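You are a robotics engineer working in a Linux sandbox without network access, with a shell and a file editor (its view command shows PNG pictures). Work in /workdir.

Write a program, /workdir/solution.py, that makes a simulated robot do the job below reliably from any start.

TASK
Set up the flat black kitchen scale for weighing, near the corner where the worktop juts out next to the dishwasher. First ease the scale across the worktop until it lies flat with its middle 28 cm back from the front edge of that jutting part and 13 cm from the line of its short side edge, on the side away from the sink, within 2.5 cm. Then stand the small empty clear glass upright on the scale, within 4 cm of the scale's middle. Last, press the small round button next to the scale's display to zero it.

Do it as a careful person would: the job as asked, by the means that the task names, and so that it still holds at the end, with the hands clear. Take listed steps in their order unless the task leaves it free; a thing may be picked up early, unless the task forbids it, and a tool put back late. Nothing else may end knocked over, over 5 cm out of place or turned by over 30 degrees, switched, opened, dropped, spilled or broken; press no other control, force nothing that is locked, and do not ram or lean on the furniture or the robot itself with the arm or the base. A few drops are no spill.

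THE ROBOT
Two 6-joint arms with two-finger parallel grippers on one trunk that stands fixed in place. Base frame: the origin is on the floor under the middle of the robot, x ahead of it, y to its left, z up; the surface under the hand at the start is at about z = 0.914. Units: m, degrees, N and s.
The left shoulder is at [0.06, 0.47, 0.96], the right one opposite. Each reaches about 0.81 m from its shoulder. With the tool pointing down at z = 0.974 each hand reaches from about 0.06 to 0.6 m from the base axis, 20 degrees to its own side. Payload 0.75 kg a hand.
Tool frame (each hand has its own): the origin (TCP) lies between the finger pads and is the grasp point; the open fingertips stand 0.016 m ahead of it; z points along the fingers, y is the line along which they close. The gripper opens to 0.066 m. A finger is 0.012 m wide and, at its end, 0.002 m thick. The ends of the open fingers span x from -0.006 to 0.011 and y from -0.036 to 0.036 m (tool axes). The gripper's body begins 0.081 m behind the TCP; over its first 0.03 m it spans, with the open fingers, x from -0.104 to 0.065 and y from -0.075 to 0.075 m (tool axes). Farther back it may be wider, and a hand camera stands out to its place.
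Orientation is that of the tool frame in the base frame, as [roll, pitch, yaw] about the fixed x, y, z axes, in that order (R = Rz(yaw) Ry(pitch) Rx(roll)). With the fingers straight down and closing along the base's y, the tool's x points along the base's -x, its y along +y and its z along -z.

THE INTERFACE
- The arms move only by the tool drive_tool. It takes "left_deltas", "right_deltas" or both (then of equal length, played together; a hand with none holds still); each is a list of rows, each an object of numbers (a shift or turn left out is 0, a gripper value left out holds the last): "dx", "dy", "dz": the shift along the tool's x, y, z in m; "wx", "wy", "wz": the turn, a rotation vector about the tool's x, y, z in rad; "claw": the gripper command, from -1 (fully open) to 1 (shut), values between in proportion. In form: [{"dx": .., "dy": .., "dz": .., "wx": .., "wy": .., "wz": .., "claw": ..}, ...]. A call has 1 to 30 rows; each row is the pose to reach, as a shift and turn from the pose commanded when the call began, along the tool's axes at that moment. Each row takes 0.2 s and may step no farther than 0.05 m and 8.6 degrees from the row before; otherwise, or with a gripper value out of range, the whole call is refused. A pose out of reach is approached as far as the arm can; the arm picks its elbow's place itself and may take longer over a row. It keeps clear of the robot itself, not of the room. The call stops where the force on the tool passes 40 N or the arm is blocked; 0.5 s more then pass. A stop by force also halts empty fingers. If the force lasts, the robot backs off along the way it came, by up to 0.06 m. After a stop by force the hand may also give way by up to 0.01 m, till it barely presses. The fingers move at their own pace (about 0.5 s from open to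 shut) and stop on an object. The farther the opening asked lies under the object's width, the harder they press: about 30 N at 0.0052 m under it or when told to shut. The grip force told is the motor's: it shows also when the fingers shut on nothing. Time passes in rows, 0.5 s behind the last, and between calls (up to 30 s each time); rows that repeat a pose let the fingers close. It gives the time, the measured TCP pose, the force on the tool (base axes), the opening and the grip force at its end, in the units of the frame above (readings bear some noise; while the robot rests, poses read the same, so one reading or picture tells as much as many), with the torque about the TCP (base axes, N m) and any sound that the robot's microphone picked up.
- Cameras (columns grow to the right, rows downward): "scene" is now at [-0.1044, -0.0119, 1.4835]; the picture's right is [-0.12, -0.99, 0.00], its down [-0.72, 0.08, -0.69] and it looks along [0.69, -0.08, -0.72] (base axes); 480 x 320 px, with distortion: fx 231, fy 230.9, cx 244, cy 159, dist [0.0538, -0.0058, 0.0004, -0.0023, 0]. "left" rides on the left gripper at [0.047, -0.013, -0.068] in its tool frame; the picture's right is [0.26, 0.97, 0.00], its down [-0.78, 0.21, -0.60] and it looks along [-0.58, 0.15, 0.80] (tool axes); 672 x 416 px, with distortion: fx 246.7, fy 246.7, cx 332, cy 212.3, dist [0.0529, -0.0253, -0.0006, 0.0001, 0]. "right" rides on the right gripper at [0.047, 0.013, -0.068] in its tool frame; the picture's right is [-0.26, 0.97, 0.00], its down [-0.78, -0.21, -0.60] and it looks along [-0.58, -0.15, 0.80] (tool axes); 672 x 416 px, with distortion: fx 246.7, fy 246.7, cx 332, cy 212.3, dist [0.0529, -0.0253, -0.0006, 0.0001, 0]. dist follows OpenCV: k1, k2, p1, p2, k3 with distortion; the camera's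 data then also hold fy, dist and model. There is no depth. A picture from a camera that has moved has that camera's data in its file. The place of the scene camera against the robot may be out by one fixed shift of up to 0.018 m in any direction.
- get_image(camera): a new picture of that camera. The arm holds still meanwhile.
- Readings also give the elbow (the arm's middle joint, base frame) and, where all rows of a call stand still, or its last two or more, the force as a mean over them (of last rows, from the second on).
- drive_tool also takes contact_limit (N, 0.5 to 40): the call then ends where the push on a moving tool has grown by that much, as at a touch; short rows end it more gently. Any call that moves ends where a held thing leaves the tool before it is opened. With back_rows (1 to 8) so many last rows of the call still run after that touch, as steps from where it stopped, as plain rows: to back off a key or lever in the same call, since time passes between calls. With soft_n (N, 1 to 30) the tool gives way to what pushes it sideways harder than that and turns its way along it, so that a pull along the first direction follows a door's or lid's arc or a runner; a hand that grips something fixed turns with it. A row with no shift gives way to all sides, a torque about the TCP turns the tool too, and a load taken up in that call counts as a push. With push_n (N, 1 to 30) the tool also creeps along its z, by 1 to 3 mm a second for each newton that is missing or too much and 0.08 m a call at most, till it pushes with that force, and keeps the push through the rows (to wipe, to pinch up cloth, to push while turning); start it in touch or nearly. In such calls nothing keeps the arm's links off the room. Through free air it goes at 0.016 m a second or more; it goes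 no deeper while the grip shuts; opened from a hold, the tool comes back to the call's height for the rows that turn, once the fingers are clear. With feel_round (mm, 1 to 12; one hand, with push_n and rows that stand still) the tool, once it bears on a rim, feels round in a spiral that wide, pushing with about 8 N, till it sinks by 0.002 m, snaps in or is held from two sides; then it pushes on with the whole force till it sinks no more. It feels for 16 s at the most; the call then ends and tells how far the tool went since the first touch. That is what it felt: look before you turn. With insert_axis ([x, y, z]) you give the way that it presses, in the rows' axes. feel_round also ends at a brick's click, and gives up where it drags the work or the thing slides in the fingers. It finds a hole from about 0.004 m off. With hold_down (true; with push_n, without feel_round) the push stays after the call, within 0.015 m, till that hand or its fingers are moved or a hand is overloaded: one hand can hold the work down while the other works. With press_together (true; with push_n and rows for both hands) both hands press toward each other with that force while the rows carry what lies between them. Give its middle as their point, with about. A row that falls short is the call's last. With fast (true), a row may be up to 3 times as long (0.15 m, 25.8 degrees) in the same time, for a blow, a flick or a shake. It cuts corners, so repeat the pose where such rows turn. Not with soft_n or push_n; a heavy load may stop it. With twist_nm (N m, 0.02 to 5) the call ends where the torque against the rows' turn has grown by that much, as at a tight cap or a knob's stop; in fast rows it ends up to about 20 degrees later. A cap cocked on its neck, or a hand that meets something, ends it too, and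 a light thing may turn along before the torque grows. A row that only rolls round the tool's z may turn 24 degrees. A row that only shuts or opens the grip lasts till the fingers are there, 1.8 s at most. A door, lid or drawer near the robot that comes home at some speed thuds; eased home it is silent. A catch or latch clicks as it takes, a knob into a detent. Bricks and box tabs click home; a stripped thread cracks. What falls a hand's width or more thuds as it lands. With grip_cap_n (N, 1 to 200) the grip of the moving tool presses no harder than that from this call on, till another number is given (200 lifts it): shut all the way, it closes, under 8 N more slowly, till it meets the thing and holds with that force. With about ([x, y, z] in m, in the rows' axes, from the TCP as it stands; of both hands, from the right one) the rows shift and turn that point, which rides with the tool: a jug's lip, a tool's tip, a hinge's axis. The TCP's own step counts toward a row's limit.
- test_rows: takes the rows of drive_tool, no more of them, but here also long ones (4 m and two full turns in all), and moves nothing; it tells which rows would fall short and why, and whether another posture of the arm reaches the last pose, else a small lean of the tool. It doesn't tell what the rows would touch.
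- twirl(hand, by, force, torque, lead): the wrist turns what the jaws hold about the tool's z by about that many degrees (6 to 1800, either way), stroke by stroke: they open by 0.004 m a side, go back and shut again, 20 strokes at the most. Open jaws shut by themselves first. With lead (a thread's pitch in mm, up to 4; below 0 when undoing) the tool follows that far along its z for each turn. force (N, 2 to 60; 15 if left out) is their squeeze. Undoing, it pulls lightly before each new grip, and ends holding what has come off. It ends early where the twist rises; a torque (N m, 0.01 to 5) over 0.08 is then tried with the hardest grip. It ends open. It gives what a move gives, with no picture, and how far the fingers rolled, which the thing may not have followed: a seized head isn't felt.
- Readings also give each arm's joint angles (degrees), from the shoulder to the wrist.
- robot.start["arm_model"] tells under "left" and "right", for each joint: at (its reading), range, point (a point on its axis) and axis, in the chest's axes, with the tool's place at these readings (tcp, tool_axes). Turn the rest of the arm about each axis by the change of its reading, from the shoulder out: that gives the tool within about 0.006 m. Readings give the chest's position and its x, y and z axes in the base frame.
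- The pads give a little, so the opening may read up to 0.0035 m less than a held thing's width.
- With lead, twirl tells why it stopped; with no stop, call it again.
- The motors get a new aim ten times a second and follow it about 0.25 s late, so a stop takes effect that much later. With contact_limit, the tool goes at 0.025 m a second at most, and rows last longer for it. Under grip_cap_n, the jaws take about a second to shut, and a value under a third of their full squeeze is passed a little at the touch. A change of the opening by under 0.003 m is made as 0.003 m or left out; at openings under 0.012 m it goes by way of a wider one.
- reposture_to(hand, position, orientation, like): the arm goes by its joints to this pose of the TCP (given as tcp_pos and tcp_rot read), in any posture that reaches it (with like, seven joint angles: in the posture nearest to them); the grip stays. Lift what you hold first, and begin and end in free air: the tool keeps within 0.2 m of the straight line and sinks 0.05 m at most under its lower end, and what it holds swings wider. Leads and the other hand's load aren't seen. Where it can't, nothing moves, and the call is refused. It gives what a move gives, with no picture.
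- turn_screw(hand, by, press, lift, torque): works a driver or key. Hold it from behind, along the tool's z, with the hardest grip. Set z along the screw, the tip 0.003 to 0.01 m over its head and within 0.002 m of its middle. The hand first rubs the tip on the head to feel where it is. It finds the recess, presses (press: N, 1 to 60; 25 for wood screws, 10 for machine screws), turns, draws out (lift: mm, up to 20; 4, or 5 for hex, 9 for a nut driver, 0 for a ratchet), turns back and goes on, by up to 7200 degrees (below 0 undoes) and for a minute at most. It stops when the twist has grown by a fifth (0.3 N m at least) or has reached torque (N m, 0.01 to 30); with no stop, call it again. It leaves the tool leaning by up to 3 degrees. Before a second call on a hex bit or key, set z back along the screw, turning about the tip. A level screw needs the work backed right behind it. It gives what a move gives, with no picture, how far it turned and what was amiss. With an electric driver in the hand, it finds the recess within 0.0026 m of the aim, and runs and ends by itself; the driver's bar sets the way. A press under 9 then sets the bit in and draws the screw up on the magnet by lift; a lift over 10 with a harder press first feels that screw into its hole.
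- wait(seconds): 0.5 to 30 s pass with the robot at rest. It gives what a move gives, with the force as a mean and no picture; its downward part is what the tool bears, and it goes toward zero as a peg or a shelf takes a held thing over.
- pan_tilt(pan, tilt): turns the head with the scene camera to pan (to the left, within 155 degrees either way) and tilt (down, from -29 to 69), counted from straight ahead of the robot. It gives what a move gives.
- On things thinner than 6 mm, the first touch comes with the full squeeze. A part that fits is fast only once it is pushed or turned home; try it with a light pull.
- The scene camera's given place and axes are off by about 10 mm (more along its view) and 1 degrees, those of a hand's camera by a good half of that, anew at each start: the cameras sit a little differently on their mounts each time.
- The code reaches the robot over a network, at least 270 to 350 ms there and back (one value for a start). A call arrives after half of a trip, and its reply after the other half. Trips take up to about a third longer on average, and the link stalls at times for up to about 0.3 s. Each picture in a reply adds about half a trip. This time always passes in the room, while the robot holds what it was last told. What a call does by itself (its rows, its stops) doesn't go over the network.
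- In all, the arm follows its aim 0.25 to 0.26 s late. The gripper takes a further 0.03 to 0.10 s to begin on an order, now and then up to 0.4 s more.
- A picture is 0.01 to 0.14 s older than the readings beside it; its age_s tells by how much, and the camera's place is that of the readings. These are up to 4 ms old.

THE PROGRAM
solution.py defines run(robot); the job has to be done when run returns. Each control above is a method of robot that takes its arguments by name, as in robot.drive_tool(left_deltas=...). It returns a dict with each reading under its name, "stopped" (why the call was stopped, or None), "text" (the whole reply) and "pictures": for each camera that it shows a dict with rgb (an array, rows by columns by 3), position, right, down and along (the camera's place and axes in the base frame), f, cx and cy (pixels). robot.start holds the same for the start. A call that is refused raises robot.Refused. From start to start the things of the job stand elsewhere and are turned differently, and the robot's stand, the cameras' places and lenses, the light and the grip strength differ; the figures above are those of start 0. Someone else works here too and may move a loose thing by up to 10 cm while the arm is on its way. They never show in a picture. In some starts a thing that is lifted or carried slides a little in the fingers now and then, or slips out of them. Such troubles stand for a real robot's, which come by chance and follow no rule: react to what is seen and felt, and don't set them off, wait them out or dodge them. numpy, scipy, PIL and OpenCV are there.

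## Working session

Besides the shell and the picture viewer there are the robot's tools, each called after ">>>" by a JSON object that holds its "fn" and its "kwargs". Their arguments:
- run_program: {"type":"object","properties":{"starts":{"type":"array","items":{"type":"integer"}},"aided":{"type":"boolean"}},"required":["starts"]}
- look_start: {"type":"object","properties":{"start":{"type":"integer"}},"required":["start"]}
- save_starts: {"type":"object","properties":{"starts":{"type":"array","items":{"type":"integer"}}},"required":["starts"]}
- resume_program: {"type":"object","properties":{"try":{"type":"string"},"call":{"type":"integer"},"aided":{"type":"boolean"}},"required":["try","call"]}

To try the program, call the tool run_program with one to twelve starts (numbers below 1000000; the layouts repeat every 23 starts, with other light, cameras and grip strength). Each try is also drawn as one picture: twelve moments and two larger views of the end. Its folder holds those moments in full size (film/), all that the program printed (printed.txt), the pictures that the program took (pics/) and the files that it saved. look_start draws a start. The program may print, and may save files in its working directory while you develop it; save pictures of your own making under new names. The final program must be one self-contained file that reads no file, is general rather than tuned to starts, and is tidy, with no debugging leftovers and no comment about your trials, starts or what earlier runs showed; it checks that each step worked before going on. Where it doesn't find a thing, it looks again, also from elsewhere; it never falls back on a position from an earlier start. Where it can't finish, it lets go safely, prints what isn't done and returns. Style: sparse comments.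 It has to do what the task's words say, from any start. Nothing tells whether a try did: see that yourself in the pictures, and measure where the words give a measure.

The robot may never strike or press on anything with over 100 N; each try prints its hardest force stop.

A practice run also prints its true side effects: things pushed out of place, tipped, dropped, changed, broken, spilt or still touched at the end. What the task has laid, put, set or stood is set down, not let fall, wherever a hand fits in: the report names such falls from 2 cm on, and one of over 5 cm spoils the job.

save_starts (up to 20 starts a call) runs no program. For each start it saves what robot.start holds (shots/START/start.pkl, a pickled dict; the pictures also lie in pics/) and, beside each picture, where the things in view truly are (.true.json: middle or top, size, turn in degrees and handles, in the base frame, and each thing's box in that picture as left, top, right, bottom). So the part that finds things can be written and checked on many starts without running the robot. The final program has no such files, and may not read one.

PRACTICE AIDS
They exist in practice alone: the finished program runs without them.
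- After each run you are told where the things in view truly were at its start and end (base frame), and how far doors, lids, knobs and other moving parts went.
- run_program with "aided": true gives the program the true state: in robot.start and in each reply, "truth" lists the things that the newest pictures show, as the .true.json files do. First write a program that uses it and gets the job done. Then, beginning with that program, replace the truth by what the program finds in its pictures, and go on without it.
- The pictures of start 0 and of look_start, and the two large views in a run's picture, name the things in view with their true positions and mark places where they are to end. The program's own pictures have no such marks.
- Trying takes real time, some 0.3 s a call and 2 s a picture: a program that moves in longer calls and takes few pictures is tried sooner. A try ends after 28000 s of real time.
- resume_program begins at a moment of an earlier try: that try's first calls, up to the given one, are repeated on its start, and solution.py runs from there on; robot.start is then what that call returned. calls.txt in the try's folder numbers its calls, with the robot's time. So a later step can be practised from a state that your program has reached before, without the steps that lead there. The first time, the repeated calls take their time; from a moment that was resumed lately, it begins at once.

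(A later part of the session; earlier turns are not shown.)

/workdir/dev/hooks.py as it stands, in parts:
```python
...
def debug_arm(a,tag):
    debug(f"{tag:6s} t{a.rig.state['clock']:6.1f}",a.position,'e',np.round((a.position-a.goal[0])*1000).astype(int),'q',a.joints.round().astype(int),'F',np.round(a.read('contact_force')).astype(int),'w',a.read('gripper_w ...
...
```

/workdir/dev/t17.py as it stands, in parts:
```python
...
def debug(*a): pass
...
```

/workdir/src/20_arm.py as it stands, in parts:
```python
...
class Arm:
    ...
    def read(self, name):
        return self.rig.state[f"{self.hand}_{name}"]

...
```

```bash
cd /workdir; cat src/50_glass.py; cat dev/hooks.py; cat dev/build.sh
```

```text
# ---------------------------------------------------------------- seeing the glass

GRASP_HEIGHT = 0.047


def glass_radius(height):
    return GLASS_FOOT + (GLASS_RIM - GLASS_FOOT) * height / GLASS_HEIGHT


class GlassMatcher:
    """Scores places for the glass by the green tint that ends at its outline.

    A place is the point of the glass's axis at grasp height and, if given, its lean sideways and away.
    """

    def __init__(self, view, blur):
        self.view = view
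        red, green, blue = np.moveaxis(np.log(cv2.GaussianBlur(view.rgb, (0, 0), blur) + 14), -1, 0)
        self.tint, self.blue, self.light = 1.7 * green - red - 0.7 * blue, blue - green, green

    def frames(self, places):
        middle = places[:, None, :3]
        up = np.broadcast_to(UP, middle.shape)
        side = np.cross(up, middle - self.view.position)
        side /= np.linalg.norm(side, axis=-1, keepdims=True)
        if places.shape[1] > 3:
            up = up + places[:, 3, None, None] * side + places[:, 4, None, None] * np.cross(side, up)
            side = np.cross(up, middle - self.view.position)
            side /= np.linalg.norm(side, axis=-1, keepdims=True)
        return middle, side, np.cross(side, up), up

    def outline(self, places):
        """Points of the outline, its outward normals and each point's weight."""
        middle, side, away, up = self.frames(places)
        heights = np.tile(np.linspace(0.012, 0.07, 10), 2)[:, None]
        sides = np.repeat([-1.0, 1.0], 10)[:, None]
        distance = np.linalg.norm((middle - self.view.position)[..., :2], axis=-1, keepdims=True)
        radii = glass_radius(heights) / np.sqrt(1 - np.minimum(glass_radius(heights) / distance, 0.6) ** 2)
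        points = [middle + up * (heights - GRASP_HEIGHT) + side * sides * radii]
        normals, weights = [side * sides], [np.ones(20)]
        for height, face, weight in ((0.008, -1, 1.0), (GLASS_HEIGHT, -1, 0.4), (GLASS_HEIGHT, 1, 0.6)):
            across, deep = heading(90 + np.linspace(-55, 55, 7))[..., None]
            arc = middle + up * (height - GRASP_HEIGHT) + glass_radius(height) * (side * across + away * deep * face)
            normal = np.cross(side * deep - away * across * face, arc - self.view.position)
            normal *= np.sign(normal[..., 2:] * (height - GRASP_HEIGHT)) / np.linalg.norm(normal, axis=-1, keepdims=True)
            points.append(arc)
            normals.append(normal)
            weights.append(np.full(7, weight))
        return np.concatenate(points, 1), np.concatenate(normals, 1), np.concatenate(weights)

    def edges(self, places, gap):
        points, normals, weights = self.outline(places)
        step = self.view.sample(self.tint, points - gap * normals) - self.view.sample(self.tint, points + gap * normals)
        return np.nan_to_num(np.maximum(np.tanh(step / 0.1), -0.3), nan=0.2) @ weights / weights.sum()

    def body(self, places, ground):
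        """From 0 to 1: how much of the lower half is tinted worktop, and neither dark nor blue."""
        middle, side, _, up = self.frames(places)
        across, heights = grid(np.array([-0.014, 0.0, 0.014]), np.array([0.012, 0.024, 0.036])).reshape(-1, 2).T[..., None]
        points = middle + side * across + up * (heights - GRASP_HEIGHT)
        tint, blue, light = (self.view.sample(image, points) - level
                             for image, level in zip((self.tint, self.blue, self.light), ground))
        return (np.nan_to_num(np.clip(tint / 0.06, 0, 1)) * (blue < 0.14) * (light > -0.65)).mean(1)

    def search(self, around, reach, level=WORKTOP):
        """The best place on the worktop within reach of a spot, and its score."""
        patch = at_height(around + grid(span(0.12, 0.008), span(0.12, 0.008)), WORKTOP)
        light = self.view.sample(self.light, patch)
        if np.isnan(light).mean() > 0.9:
            return None, 0.0
        patch = patch[light > np.nanpercentile(light, 75) - 0.5]
        ground = [np.nanmedian(self.view.sample(image, patch)) for image in (self.tint, self.blue, self.light)]
        return climb(lambda places: self.edges(places, 0.005) * self.body(places, ground) ** 2,
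                     at_height(around, level + GRASP_HEIGHT), [reach, reach, 0.01], [0.005, 0.005, 0.01], 1)

    def search_scale(self, scale):
        """The best place on the scale's top, in the scale's axes, and its score."""
        return climb(lambda spots: self.edges(at_height(scale.out(spots), SCALE_TOP + GRASP_HEIGHT), 0.004),
                     [0, 0], SCALE_HALF, [0.004, 0.004], 1)

    def refine(self, place, lean, doubt):
        """The place and lean near a known one; doubt is the reach sideways, away and up."""
        _, side, away, _ = (v[0, 0] for v in self.frames(place[None]))
        basis = np.array([side, away, UP])

        def score(offsets, gap):
            places = np.concatenate([place + offsets[:, :3] @ basis, offsets[:, 3:]], 1)
            stray = np.concatenate([offsets[:, :3] / doubt, (offsets[:, 3:] - lean) / 0.08], 1)
            return self.edges(places, gap) - 0.02 * (stray**2).sum(1)

        offset, _ = climb(lambda o: score(o, 0.004), [0, 0, 0, *lean], [*doubt, 0, 0], [0.002, 0.005, 0.003, 1, 1], 0)
        offset, fit = climb(lambda o: score(o, 0.0025), offset, [0.003, 0.008, 0.004, 0.07, 0.05],
                            [0.0015, 0.004, 0.002, 0.035, 0.05], 2)
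        return place + offset[:3] @ basis, offset[3:], fit


import pickle as _pk
_LOG=[]; _TRUTH={}; _TAG=['']
_call=Rig.call
def _logged(self,name,**a):
    r=_call(self,name,**a)
    for t in r.get('truth') or []: _TRUTH[t['name']]=t
    if name=='get_image':
        c=a['camera']
        _LOG.append(dict(tag=_TAG[0],cam=c,pic=r['pictures'][c],truth=dict(_TRUTH),read={k:v for k,v in self.state.items() if k not in('pictures','truth','arm_model')}))
        _pk.dump(_LOG[-1],open(f'log{len(_LOG)-1:03d}.pkl','wb'))
        if _tr()!=_SEEN[0]: _SEEN[0]=_tr(); debug('   TRUTH',c,_tr())
    else:
        x=[l for l in r['text'].split('\n') if not l.startswith(('left_','right_','chest','head','clock','left joints','right joints','stops so far'))]
        if x: debug('   !',r.get('clock'),name,' | '.join(x)[:260])
    return r
Rig.call=_logged
def brief(a,tag=''):
    print(f"{tag:7s} t{a.rig.state['clock']:6.1f}",a.position,'e',np.round((a.position-a.goal[0])*1000).astype(int),'q',a.joints.round().astype(int),'F',np.round(a.read('contact_force')).astype(int),'w',a.read('gripper_width'))
def snap(rig,cam,tag):
    _TAG[0]=tag; return rig.picture(cam)
np.set_printoptions(precision=4,suppress=True,linewidth=170)
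_F=open('dbg.txt','w')
def debug(*a):
    print(f'[{len(_LOG)-1}]',*[round(x,3) if isinstance(x,float) else x for x in a],file=_F,flush=True)
def debug_arm(a,tag):
    debug(f"{tag:6s} t{a.rig.state['clock']:6.1f}",a.position,'e',np.round((a.position-a.goal[0])*1000).astype(int),'q',a.joints.round().astype(int),'F',np.round(a.read('contact_force')).astype(int),'w',a.read('gripper_width'))
def _tr():
    return ' '.join(f"{k.split()[-1]}{np.round(_TRUTH[k]['centre'],3)}y{_TRUTH[k]['yaw']:.0f}t{_TRUTH[k]['tilt']}" for k in ('kitchen scale','juice glass') if k in _TRUTH)
_SEEN=['']
def debug_look(rig,cam): rig.picture(cam)
_LAG=open('lag.txt','w'); _learn=Arm.learn
def _l2(self):
    print(self.side,*self.joints.round(1),*(self.solve(*self.aim)-self.solve(self.position,self.axes)).round(2),*self.way.round(1),*((self.position-self.goal[0])*1000).round(1),*np.round(self.read('contact_force')),self.opening,file=_LAG,flush=True); _learn(self)
Arm.learn=_l2
cd /workdir; cat src/*.py dev/hooks.py "$@" > solution.py
```

```bash
cd /workdir; cat src/60_job.py
```

```text
# ---------------------------------------------------------------- the job

GLASS_TILT, GLASS_SKEW = 68.0, 18.0
SQUEEZE = 5.0
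SLIDE_PER_OPENING = 13.0


class Stance:
    """Fingertips beside one side of the scale, to move it by `shift`.

    To push, both open tips bear on the side, which keeps the scale from turning.
    To clamp, the shut tips bear across from those of the other hand, `clamp` short of the side's middle.
    """

    def __init__(self, arm, scale, shift, clamp, tilt):
        self.arm, self.tilt, self.shut = arm, tilt, clamp is not None
        side = round(-arm.side if self.shut else float(wrap(bearing(shift) - scale.yaw)) / 90)
        self.inward = heading(scale.yaw + 90 * side)
        self.azimuth = bearing(self.inward) - 40 * side * self.shut - np.clip(scale.yaw, -4, 4)
        along, depth, room = turn(self.inward, 90), SCALE_HALF[side % 2], SCALE_HALF[1 - side % 2] - 0.06
        place = clamp * side if self.shut else np.clip(-depth * (shift @ along) / (shift @ self.inward), -room, room)
        self.contact = scale.xy - depth * self.inward + place * along
        self.begin, self.end = self.contact - 0.022 * self.inward, self.contact + shift
        self.probe = self.begin if self.shut else scale.xy - 0.055 * self.inward
        self.axes, self.top = tool_axes(self.azimuth, tilt), SCALE_TOP
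        self.depth = 0.009 + 0.006 * heading(tilt)[1]
        self.stretch = max(arm.stretch(self.tcp(spot, 0.0), self.axes) for spot in (self.probe, self.contact, self.end))

    @classmethod
    def easiest(cls, arm, scale, shift, clamp):
        stances = [cls(arm, scale, shift, clamp, tilt) for tilt in range(12, 46 if arm.hand == "left" else 34, 3)]
        return min(stances, key=lambda stance: max(stance.stretch, 0.545))

    def feasible(self, glass):
        ahead, aside = turn(glass - self.tcp(np.linspace(self.begin, self.end, 4), 0.0)[:, :2], -self.azimuth).T
        in_the_way = (ahead > -0.08 - 0.17 * heading(self.tilt)[1]) & (ahead < 0.04) & (np.abs(aside) < 0.115)
        return self.stretch < (0.585 if self.shut else 0.595) and not in_the_way.any()

    def tcp(self, spot, height):
        """With the fingertips at the spot, their lower end this high over the scale's top."""
        cos, sin = heading(self.tilt)
        lead = (FINGERTIP * sin + 0.001) * heading(self.azimuth)
        return at_height(spot - lead, self.top + height + FINGERTIP * cos + 0.011 * sin)

    def tips(self):
        return (self.arm.position - self.tcp(np.zeros(2), 0.0))[:2]

    def take(self, near, wary):
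        """Finds its height by touch and steps down beside the scale; False if things are not as they were seen."""
        arm, tcp = self.arm, self.tcp
        self.axes = axes = near.lean.T @ self.axes
        debug("stance", arm.hand, self.tilt, self.azimuth, int(self.shut), self.stretch, self.contact - near.scale.xy)
        arm.move(arm.within_reach(tcp(self.probe, 0.1), axes), axes)
        if not arm.move(tcp(self.probe, 0.018), within=0.003):
            return False
        if self.shut:
            arm.grip(1)
            arm.move(tcp(self.probe, 0.003), step=0.008, within=0.003)
            seated = arm.feel_down(tcp(self.probe, -0.032)[2])
            debug_arm(arm, "seat")
            return seated
        if (wary and not near.still_there()) or not arm.feel_down(tcp(self.probe, -0.012)[2]):
            return False
        self.top += arm.position[2] - tcp(self.probe, 0.0)[2]
        debug_arm(arm, "top")
        debug("top", self.top - SCALE_TOP)
        arm.move(tcp(self.probe, 0.02), axes)
        free = arm.move(tcp(self.begin, 0.012), within=0.002) and not arm.feel_down(tcp(self.begin, -0.007)[2])
        debug_arm(arm, "begin")
        return free and arm.move(tcp((self.begin + self.contact) / 2, -self.depth), axes, step=0.008, level=True)

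    def push(self):
        arm = self.arm
        debug_arm(arm, "push")
        for spot in np.linspace(self.contact, self.end, 2 + int(norm(self.end - self.contact) / 0.03)):
            if not arm.move(self.tcp(spot, -self.depth), step=0.008, level=True) or norm(arm.position - arm.goal[0]) > 0.02:
                return False
            debug_arm(arm, "push")
        return True

    def leave(self):
        self.arm.move(self.arm.position + at_height(-0.008 * self.inward, 0.003), step=0.01, level=True)
        self.arm.move(self.arm.position + 0.035 * UP, step=0.015)
        if self.shut:
            self.arm.grip(-1)


def draw(rig, stances):
    """Clamps the scale between both hands and takes it along."""
    arms, inward = [stance.arm for stance in stances], np.array([stance.inward for stance in stances])
    held = rig.follow({arm: [arm.goal, (arm.position + at_height(0.012 * way, 0.0), arm.goal[1])] for arm, way in zip(arms, inward)})
    held = held and rig.squeeze(0 * inward, SQUEEZE)
    for _ in range(10):
        for arm in arms:
            debug_arm(arm, "push")
        rests = np.array([stance.end - stance.tips() for stance in stances])
        rests -= inward * np.sum(rests * inward) / 2
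        farthest = max(map(norm, rests))
        if farthest < 0.005 or not held:
            break
        held = rig.squeeze(rests * min(0.8, 0.02 / farthest), SQUEEZE)
    rig.follow({arm: [arm.goal, (arm.position - at_height(0.01 * way, 0.0), arm.goal[1])] for arm, way in zip(arms, inward)})
    return held


def holds_glass(arm):
    return 0.04 < arm.opening < 0.063


class Job:
    def __init__(self, robot):
        self.rig = Rig(robot)
        self.left, self.right = self.rig.left, self.rig.right
        self.cameras = {arm: HandCamera(arm) for arm in (self.left, self.right)}
        self.scene = self.scale = self.corner = self.side_seen = self.glass = None
        self.wary = True

    def withdraw(self, arm):
        """Up, in toward the shoulder and round to the side."""
        if norm(arm.position - arm.berth) < 0.04:
            return
        if arm.position[2] < 1.06:
            arm.move(arm.within_reach(at_height(arm.position[:2], 1.08), arm.axes), arm.axes)
        azimuth = arm.azimuth(arm.position)
        if norm(arm.position[:2] - arm.shoulder[:2]) > 0.4:
            arm.move(at_height(arm.shoulder[:2] + 0.36 * heading(azimuth), 1.14), tool_axes(azimuth + 10 * arm.side), step=0.035)
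        arm.park()

    def overview(self):
        for pan, tilt in ((-2, 47), (-12, 52), (8, 42), (-2, 47)):
            if norm(np.subtract(self.rig.state["head pan, tilt"], (pan, tilt))) > 1.5:
                self.rig.call("pan_tilt", pan=pan, tilt=tilt)
            result = survey(View(self.rig.picture("scene")))
            if result:
                self.scene, self.scale, self.corner, self.side_seen = result
                debug("scale error", self.scale_error(), self.scale.xy, self.scale.yaw, self.corner.yaw, self.side_seen)
                return
            debug("survey failed")
        raise Trouble("the scale or the worktop's corner was not found")

    def look_at_scale(self, arm):
        """From where the whole scale shows below the fingers; None if it is not where the overview had it."""
        azimuth = arm.azimuth(self.scale.xy)
        for skew, back, z in ((-12, 0.17, 1.12), (12, 0.16, 1.16), (-12, 0.13, 1.19)):
            for tilt in range(15, 55, 3):
                axes = tool_axes(azimuth + skew * arm.side, tilt)
                spot = arm.within_reach(at_height(self.scale.xy - back * heading(azimuth), z), axes)
                if bearing([z - SCALE_TOP, norm(spot[:2] - self.scale.xy)]) < tilt + 13:
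                    break
            arm.move(spot, axes, step=0.035)
            near = CloseUp(self.cameras[arm], self.scale)
            debug("close", arm.hand, near.share, near.found and (near.scale.xy, round(near.lift, 4), Rotation.from_matrix(near.lean).as_rotvec(degrees=True).round(1)), self.cameras[arm].shift, self.cameras[arm].fit)
            if near.found:
                return near if norm(near.scale.xy - self.scale.xy) < 0.06 else None
        return None

    # The scale

    def scale_error(self):
        """What the scale has yet to move, back from the front edge and toward the side edge."""
        return np.array([GOAL_BACK, -GOAL_SIDE]) - self.corner.local(self.scale.xy)

    def scale_unmoved(self):
        """Whether the display's end, which the left hand leaves in view, looks as it did in the overview."""
        spots = at_height(self.scale.out([-0.1, -0.02] + grid(span(0.04, 0.003), span(0.09, 0.003))), SCALE_TOP)
        then, now = (self.scene.sample(view.light(), spots).ravel() for view in (self.scene, View(self.rig.picture("scene"))))
        debug("unmoved", np.corrcoef(then, now)[0, 1])
        return np.corrcoef(then, now)[0, 1] > 0.7

    def choose_slide(self):
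        """A push from the side or the front if that will do, else a clamp: the shift, the clamp and the arms."""
        back, across = self.scale_error()
        leg = back if self.side_seen and back < 0.1 else 0.6 * back
        options = []
        if back > -0.012 and abs(across) > 0.2 * abs(back) + 0.008:
            options.append(((0.0, across), None, [self.left if across < 0 else self.right]))
        if back > 0.005 and abs(across) < 0.38 * back + 0.008:
            options.append(((leg, np.clip(across, -0.38 * leg, 0.38 * leg)), None, [self.right]))
        for clamp in (0.0, 0.025, 0.05, 0.075):
            if clamp > 0.04 or abs(across) > 0.015:
                options.append(((min(back, 0.02), across), clamp, [self.left, self.right]))
        for shift, clamp, arms in options:
            shift = turn(shift, self.corner.yaw)
            if all(Stance.easiest(arm, self.scale, shift, clamp).feasible(self.glass) for arm in arms):
                return shift, clamp, arms
        return None, None, []

    def slide_scale(self):
        """One slide toward the goal; False if none can be made."""
        self.glass = self.glimpse_glass()
        shift, clamp, arms = self.choose_slide()
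        if not arms:
            return False
        before, stances = self.scale, []
        for arm in arms:
            near = self.look_at_scale(arm)
            stances += [Stance.easiest(arm, near.scale, shift, clamp)] if near else []
            slid = near is not None and stances[-1].take(near, self.wary)
            if not slid:
                break
        else:
            slid = stances[0].push() if clamp is None else draw(self.rig, stances)
        debug("pushed", slid, len(arms), shift)
        for stance in stances:
            stance.leave()
        for arm in arms:
            self.withdraw(arm)
        self.overview()
        self.wary = slid or norm(self.scale.xy - before.xy) > 0.02
        return True

    # The glass

    def glimpse_glass(self):
        """Its likeliest place in the overview, where it barely shows."""
        place, score = GlassMatcher(self.scene, 0.7).search(self.corner.out([0.36, 0.15]), 0.17)
        debug("hint", place, score)
        return place[:2]

    def find_glass(self):
        arm = self.left
        for spot in [self.glass, self.glimpse_glass(), *self.corner.out([[0.34, 0.16], [0.45, 0.15], [0.24, 0.12], [0.36, 0.04]])]:
            azimuth = arm.azimuth(spot) + GLASS_SKEW
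            axes = tool_axes(azimuth, 12)
            arm.move(arm.within_reach(at_height(spot - 0.15 * heading(azimuth), 1.08), axes), axes, step=0.035)
            place, score = GlassMatcher(self.cameras[arm].look(), 1.2).search(spot, 0.14)
            debug("glass", place, score)
            if score > 0.3:
                return place[:2]
        raise Trouble("the glass was not found standing on the worktop")

    def grasp_glass(self, arm, level):
        """Closes in on the glass, looking again at each step."""
        azimuth = arm.azimuth(self.glass) + GLASS_SKEW * arm.side
        axes, way, height = tool_axes(azimuth, GLASS_TILT), heading(azimuth), level + GRASP_HEIGHT
        place, lean = at_height(self.glass, height), np.zeros(2)
        arm.move(at_height(self.glass - 0.13 * way, height + 0.085), axes)
        for back, above, doubt in ((0.11, 0.035, (0.03, 0.04, 0.018)), (0.07, 0.008, (0.014, 0.02, 0.012)),
                                   (0.045, 0.002, (0.01, 0.015, 0.009)), (0.025, 0.0, (0.008, 0.01, 0.006))):
            arm.move(at_height(place[:2] - back * way, height + above), step=0.012, within=0.0015)
            place, lean, fit = GlassMatcher(self.cameras[arm].look(), 1.5).refine(place, lean, np.array(doubt))
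            debug("servo", back, place, lean, fit)
            if fit < 0.25:
                return False
        height = np.clip(place[2], height - 0.008, height + 0.008) + 0.003
        arm.move(arm.within_reach(at_height(place[:2], height), axes, arm.FULL_SPAN), step=0.008, within=0.002)
        debug_arm(arm, "grasp")
        arm.grip(1)
        debug_arm(arm, "shut")
        debug_look(arm.rig, arm.hand)
        return holds_glass(arm)

    def carry_glass(self, arm, level, scale, target):
        """Carries it low, and back again if the scale has gone; being tapered, it parts the fingers as it slides."""
        start, openings = arm.position, []
        first, distance = bearing(arm.goal[1][:2, 2]), norm(target - arm.shoulder[:2])
        last = arm.azimuth(target) + (GLASS_SKEW if distance < 0.725 else 3) * arm.side
        droop = np.clip((distance - 0.76) * 150, 0, 5)

        def carry(parts, margin):
            for k in parts:
                if not holds_glass(arm):
                    return False
                openings.append(arm.opening)
                spot = start[:2] + (target - start[:2]) * k
                below = SCALE_TOP if norm(np.maximum(np.abs(scale.local(spot)) - SCALE_HALF, 0)) < margin else WORKTOP
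                slid = min(SLIDE_PER_OPENING * (max(openings) - openings[0]), 0.03)
                height = below + (1 - k) * (start[2] - level) + k * (GRASP_HEIGHT + 0.008) + 0.014 + slid
                axes = tool_axes(first + wrap(last - first) * k, GLASS_TILT + droop * k)
                arm.move(arm.within_reach(at_height(spot, height), axes, arm.FULL_SPAN), axes, step=0.012, within=0.02 if k else 0.004)
                self.glass = arm.position[:2]
                debug_arm(arm, "carry")
            return True

        way = np.linspace(0, 1, 2 + int(norm(target - start[:2]) / 0.04))
        if carry(way, 0.095) and level == WORKTOP and not self.scale_unmoved():
            carry(way[-2::-1], 0.2)

    def let_go(self, arm):
        """Sets down whatever the hand holds, opens it and lifts it clear."""
        if holds_glass(arm):
            arm.feel_down(WORKTOP + GRASP_HEIGHT - 0.02, 4)
            debug_arm(arm, "down")
            arm.sink(0.004)
            debug_look(arm.rig, arm.hand)
        arm.grip(-1)
        arm.sink(-0.07)
        debug_arm(arm, "off")
        debug_look(arm.rig, arm.hand)

    def fetch_glass(self):
        arm = self.left
        near = self.look_at_scale(arm)
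        if near:
            self.glass = self.find_glass()
            if self.grasp_glass(arm, WORKTOP):
                self.carry_glass(arm, WORKTOP, near.scale, near.scale.xy)
            self.let_go(arm)
        self.withdraw(arm)

    def centre_glass(self, near, spot):
        """From that spot on the scale, with the right hand, which reaches all of it with ease."""
        arm, self.glass = self.right, near.scale.out(spot)
        if self.grasp_glass(arm, SCALE_TOP):
            self.carry_glass(arm, SCALE_TOP, near.scale, arm.position[:2] - turn(spot, near.scale.yaw))
        self.let_go(arm)

    def glass_on_scale(self, near):
        spot, score = GlassMatcher(near.view, 1.2).search_scale(near.seen)
        debug("on scale", spot, score)
        return spot if score > 0.37 else None

    # The button

    def press_button(self, near, patience):
        """False if the scale or the glass turns out to have moved."""
        arm, scale = self.right, near.scale
        axes, tip = tool_axes(scale.yaw + 10, 12), np.array([0.007, 0.0, FINGERTIP])

        def over_button(height):
            return at_height(near.scale.out(BUTTON), SCALE_TOP + height - near.lift) - near.lean @ axes @ tip

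        arm.move(arm.within_reach(over_button(0.13), axes), axes)
        for height in (0.05, 0.035):
            arm.move(over_button(height), within=0.002)
            near = CloseUp(self.cameras[arm], near.scale, near.lean)
            debug("button", near.share, near.found and (near.scale.xy, near.lift, Rotation.from_matrix(near.lean).as_rotvec(degrees=True)))
            ready = near.found and norm(near.scale.xy - scale.xy) < 0.03
            glass = self.glass_on_scale(near) if ready and self.wary else None
            if not ready or (glass is not None and norm(glass) > 0.045):
                ready = False
                break
        if ready:
            arm.grip(1)
            arm.move(over_button(0.014), within=0.0015)
            arm.feel_down(over_button(-0.012)[2], patience)
            debug_arm(arm, "press")
        arm.move(arm.within_reach(at_height(arm.position[:2], SCALE_TOP + 0.14), axes), axes)
        arm.grip(-1)
        self.wary = ready
        return ready

    def work(self):
        """Looks at how things stand and does the first step that is still open, until none is."""
        pushes = lifts = presses = 0
        pressed = False
        self.left.park()
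        self.right.park()
        self.cameras[self.right].look()
        self.overview()
        self.glass = self.glimpse_glass()
        for _ in range(30):
            miss = norm(self.scale_error()) if self.side_seen else np.inf
            if miss > (0.013 if pushes < 6 and not lifts else 0.02):
                pushes += 1
                if pushes <= 12 and self.slide_scale():
                    pressed = False
                    continue
                if miss > 0.025:
                    raise Trouble("the scale is not at its place, and the glass and the button are left")
            near = self.look_at_scale(self.right) if lifts else None
            glass = self.glass_on_scale(near) if near else None
            if glass is not None and norm(glass) < (0.03 if lifts < 3 else 0.038):
                if pressed and near.shows_zero():
                    return self.withdraw(self.right)
                presses += 1
                if presses > 5:
                    raise Trouble("the scale is not zeroed")
                pressed = self.press_button(near, 3 if presses < 3 else 4)
            elif near or not lifts:
                lifts, pressed = lifts + 1, False
                if lifts > 6:
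                    raise Trouble("the glass does not stand on the scale's middle, and the scale is not zeroed")
                if glass is None:
                    self.withdraw(self.right)
                    self.fetch_glass()
                else:
                    self.centre_glass(near, glass)
            self.withdraw(self.right)
            self.overview()
        raise Trouble("the steps kept coming undone")

    def give_up(self):
        for arm in (self.left, self.right):
            if holds_glass(arm):
                self.let_go(arm)
            self.withdraw(arm)


def run(robot):
    job = Job(robot)
    try:
        job.work()
        print("Done: the scale lies at its place, the glass stands on it and the display reads zero.")
    except (Trouble, robot.Refused) as trouble:
        print("Not done:", trouble)
        try:
            job.give_up()
        except robot.Refused as refusal:
            print("The arms could not be withdrawn:", refusal)
```

```bash
cd /workdir; cp -r src src_v6; rm -rf fin; cp -r src fin; cd fin
python3 - <<'E'
import re,glob
for f in sorted(glob.glob('*.py')):
    s=open(f).read()
    s=s.replace('''        for arm in arms:
            debug_arm(arm, "push")
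''','')
    s=''.join(l for l in s.splitlines(True) if not re.match(r'\s*debug(_arm|_look)?\(',l))
    open(f,'w').write(s)
E
grep -n debug *.py; cat *.py > ../cand.py; cd ..; python3 -m pyflakes cand.py 2>&1 | head; awk 'length>120{print FILENAME": "FNR": "length}' fin/*.py | wc -l;  awk 'length>120{print FILENAME":"FNR": "$0}' fin/*.py
python3 - <<'E'
import re,collections,ast
s=open('/workdir/cand.py').read()
t=ast.parse(s)
names=collections.Counter(re.findall(r'[A-Za-z_]\w*',s))
defs=set()
for n in ast.walk(t):
    if isinstance(n,(ast.FunctionDef,ast.ClassDef)): defs.add(n.name)
    if isinstance(n,ast.Name) and isinstance(n.ctx,ast.Store): defs.add(n.id)
    if isinstance(n,ast.Attribute) and isinstance(n.ctx,ast.Store): defs.add(n.attr)
    if isinstance(n,ast.arg): defs.add(n.arg)
print([d for d in defs if names[d]==1])
for n in ast.walk(t):
    if isinstance(n,ast.FunctionDef):
        st={x.id for x in ast.walk(n) if isinstance(x,ast.Name) and isinstance(x.ctx,ast.Store)}|{a.arg for a in n.args.args}
        ld={x.id for x in ast.walk(n) if isinstance(x,ast.Name) and isinstance(x.ctx,ast.Load)}
        u=st-ld-{'_'}
        if u: print(n.name,u)
E
```

```text
python3.13: No module named pyflakes
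21
fin/20_arm.py:218:         rows = {f"{arm.hand}_deltas": arm.rows([(arm.aim[0] + at_height(shift * k / 8, 0.0), arm.aim[1], arm.way) for k in range(1, 9)])
fin/20_arm.py:228:         if reply["stopped"] or "commanded pose" in reply["text"] or any(norm(arm.position - arm.aim[0]) > 0.06 for arm in arms):
fin/30_view.py:9:         self.axes = Rotation.from_matrix(np.array([picture[k] for k in ("right", "down", "along")], float).T).as_matrix()
fin/30_view.py:79:         corners = np.array([upper + [-0.008, side * 0.0018, -0.028], upper, lower, lower + [0.002, side * 0.0145, -0.018]])
fin/40_scale.py:38:             dark, bright = (row[peak:peak + margin - 2].mean(), row[peak + margin + 3:peak + 2 * margin + 1].mean())[::self.rise]
fin/40_scale.py:49:         return (spots[:, self.axis] - self.offset) * np.linalg.norm(view.project(nudged) - pixels, axis=1) / 0.001 + 0.3 * self.rise
fin/40_scale.py:54:                  DISPLAY[1 - axis] + np.array([-1, 1]) * (DISPLAY_HALF[1 - axis] - 0.004), SCALE_TOP, -side, 2 if axis else 4)
fin/40_scale.py:76:     slab, display = (np.float32(bright / bright.sum() - dark / dark.sum()) for bright, dark in ((outside, inside), (lit, bezel)))
fin/40_scale.py:147:         values = np.ma.masked_invalid(view.sample(light, at_height(frame.out(grid(across, along)), WORKTOP))).mean(1).filled(np.nan)
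fin/40_scale.py:164:     level = np.nanmedian(view.sample(light, at_height(front.out(grid(np.arange(0.02, 0.1, 0.004), np.arange(-0.3, -0.14, 0.004))), WORKTOP)))
fin/40_scale.py:169:     votes = (np.clip((inner - outer) / level, 0, 1) * (free & (inner > 0.5 * level) & (beyond < 0.5 * inner)))[:, 10:-25].sum(0)
fin/40_scale.py:219:             fit = fit_scale(start, expected.xy, 0.04, expected.yaw + span(9, 3), [(lift, 0, 0) for lift in (0, 0.01, -0.01)],
fin/50_glass.py:45:             normal *= np.sign(normal[..., 2:] * (height - GRASP_HEIGHT)) / np.linalg.norm(normal, axis=-1, keepdims=True)
fin/50_glass.py:59:         across, heights = grid(np.array([-0.014, 0.0, 0.014]), np.array([0.012, 0.024, 0.036])).reshape(-1, 2).T[..., None]
fin/60_job.py:70:             if not arm.move(self.tcp(spot, -self.depth), step=0.008, level=True) or norm(arm.position - arm.goal[0]) > 0.02:
fin/60_job.py:84:     held = rig.follow({arm: [arm.goal, (arm.position + at_height(0.012 * way, 0.0), arm.goal[1])] for arm, way in zip(arms, inward)})
fin/60_job.py:93:     rig.follow({arm: [arm.goal, (arm.position - at_height(0.01 * way, 0.0), arm.goal[1])] for arm, way in zip(arms, inward)})
fin/60_job.py:117:             arm.move(at_height(arm.shoulder[:2] + 0.36 * heading(azimuth), 1.14), tool_axes(azimuth + 10 * arm.side), step=0.035)
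fin/60_job.py:154:         then, now = (self.scene.sample(view.light(), spots).ravel() for view in (self.scene, View(self.rig.picture("scene"))))
fin/60_job.py:207:         for spot in [self.glass, self.glimpse_glass(), *self.corner.out([[0.34, 0.16], [0.45, 0.15], [0.24, 0.12], [0.36, 0.04]])]:
fin/60_job.py:250:                 arm.move(arm.within_reach(at_height(spot, height), axes, arm.FULL_SPAN), axes, step=0.012, within=0.02 if k else 0.004)
['SCALE_FEET', 'run']
display_edges {'view', 'scale'}
halted {'self'}
worktop_edges {'seen'}
withdraw {'self'}
glimpse_glass {'score'}
let_go {'self'}
glass_on_scale {'self'}
```

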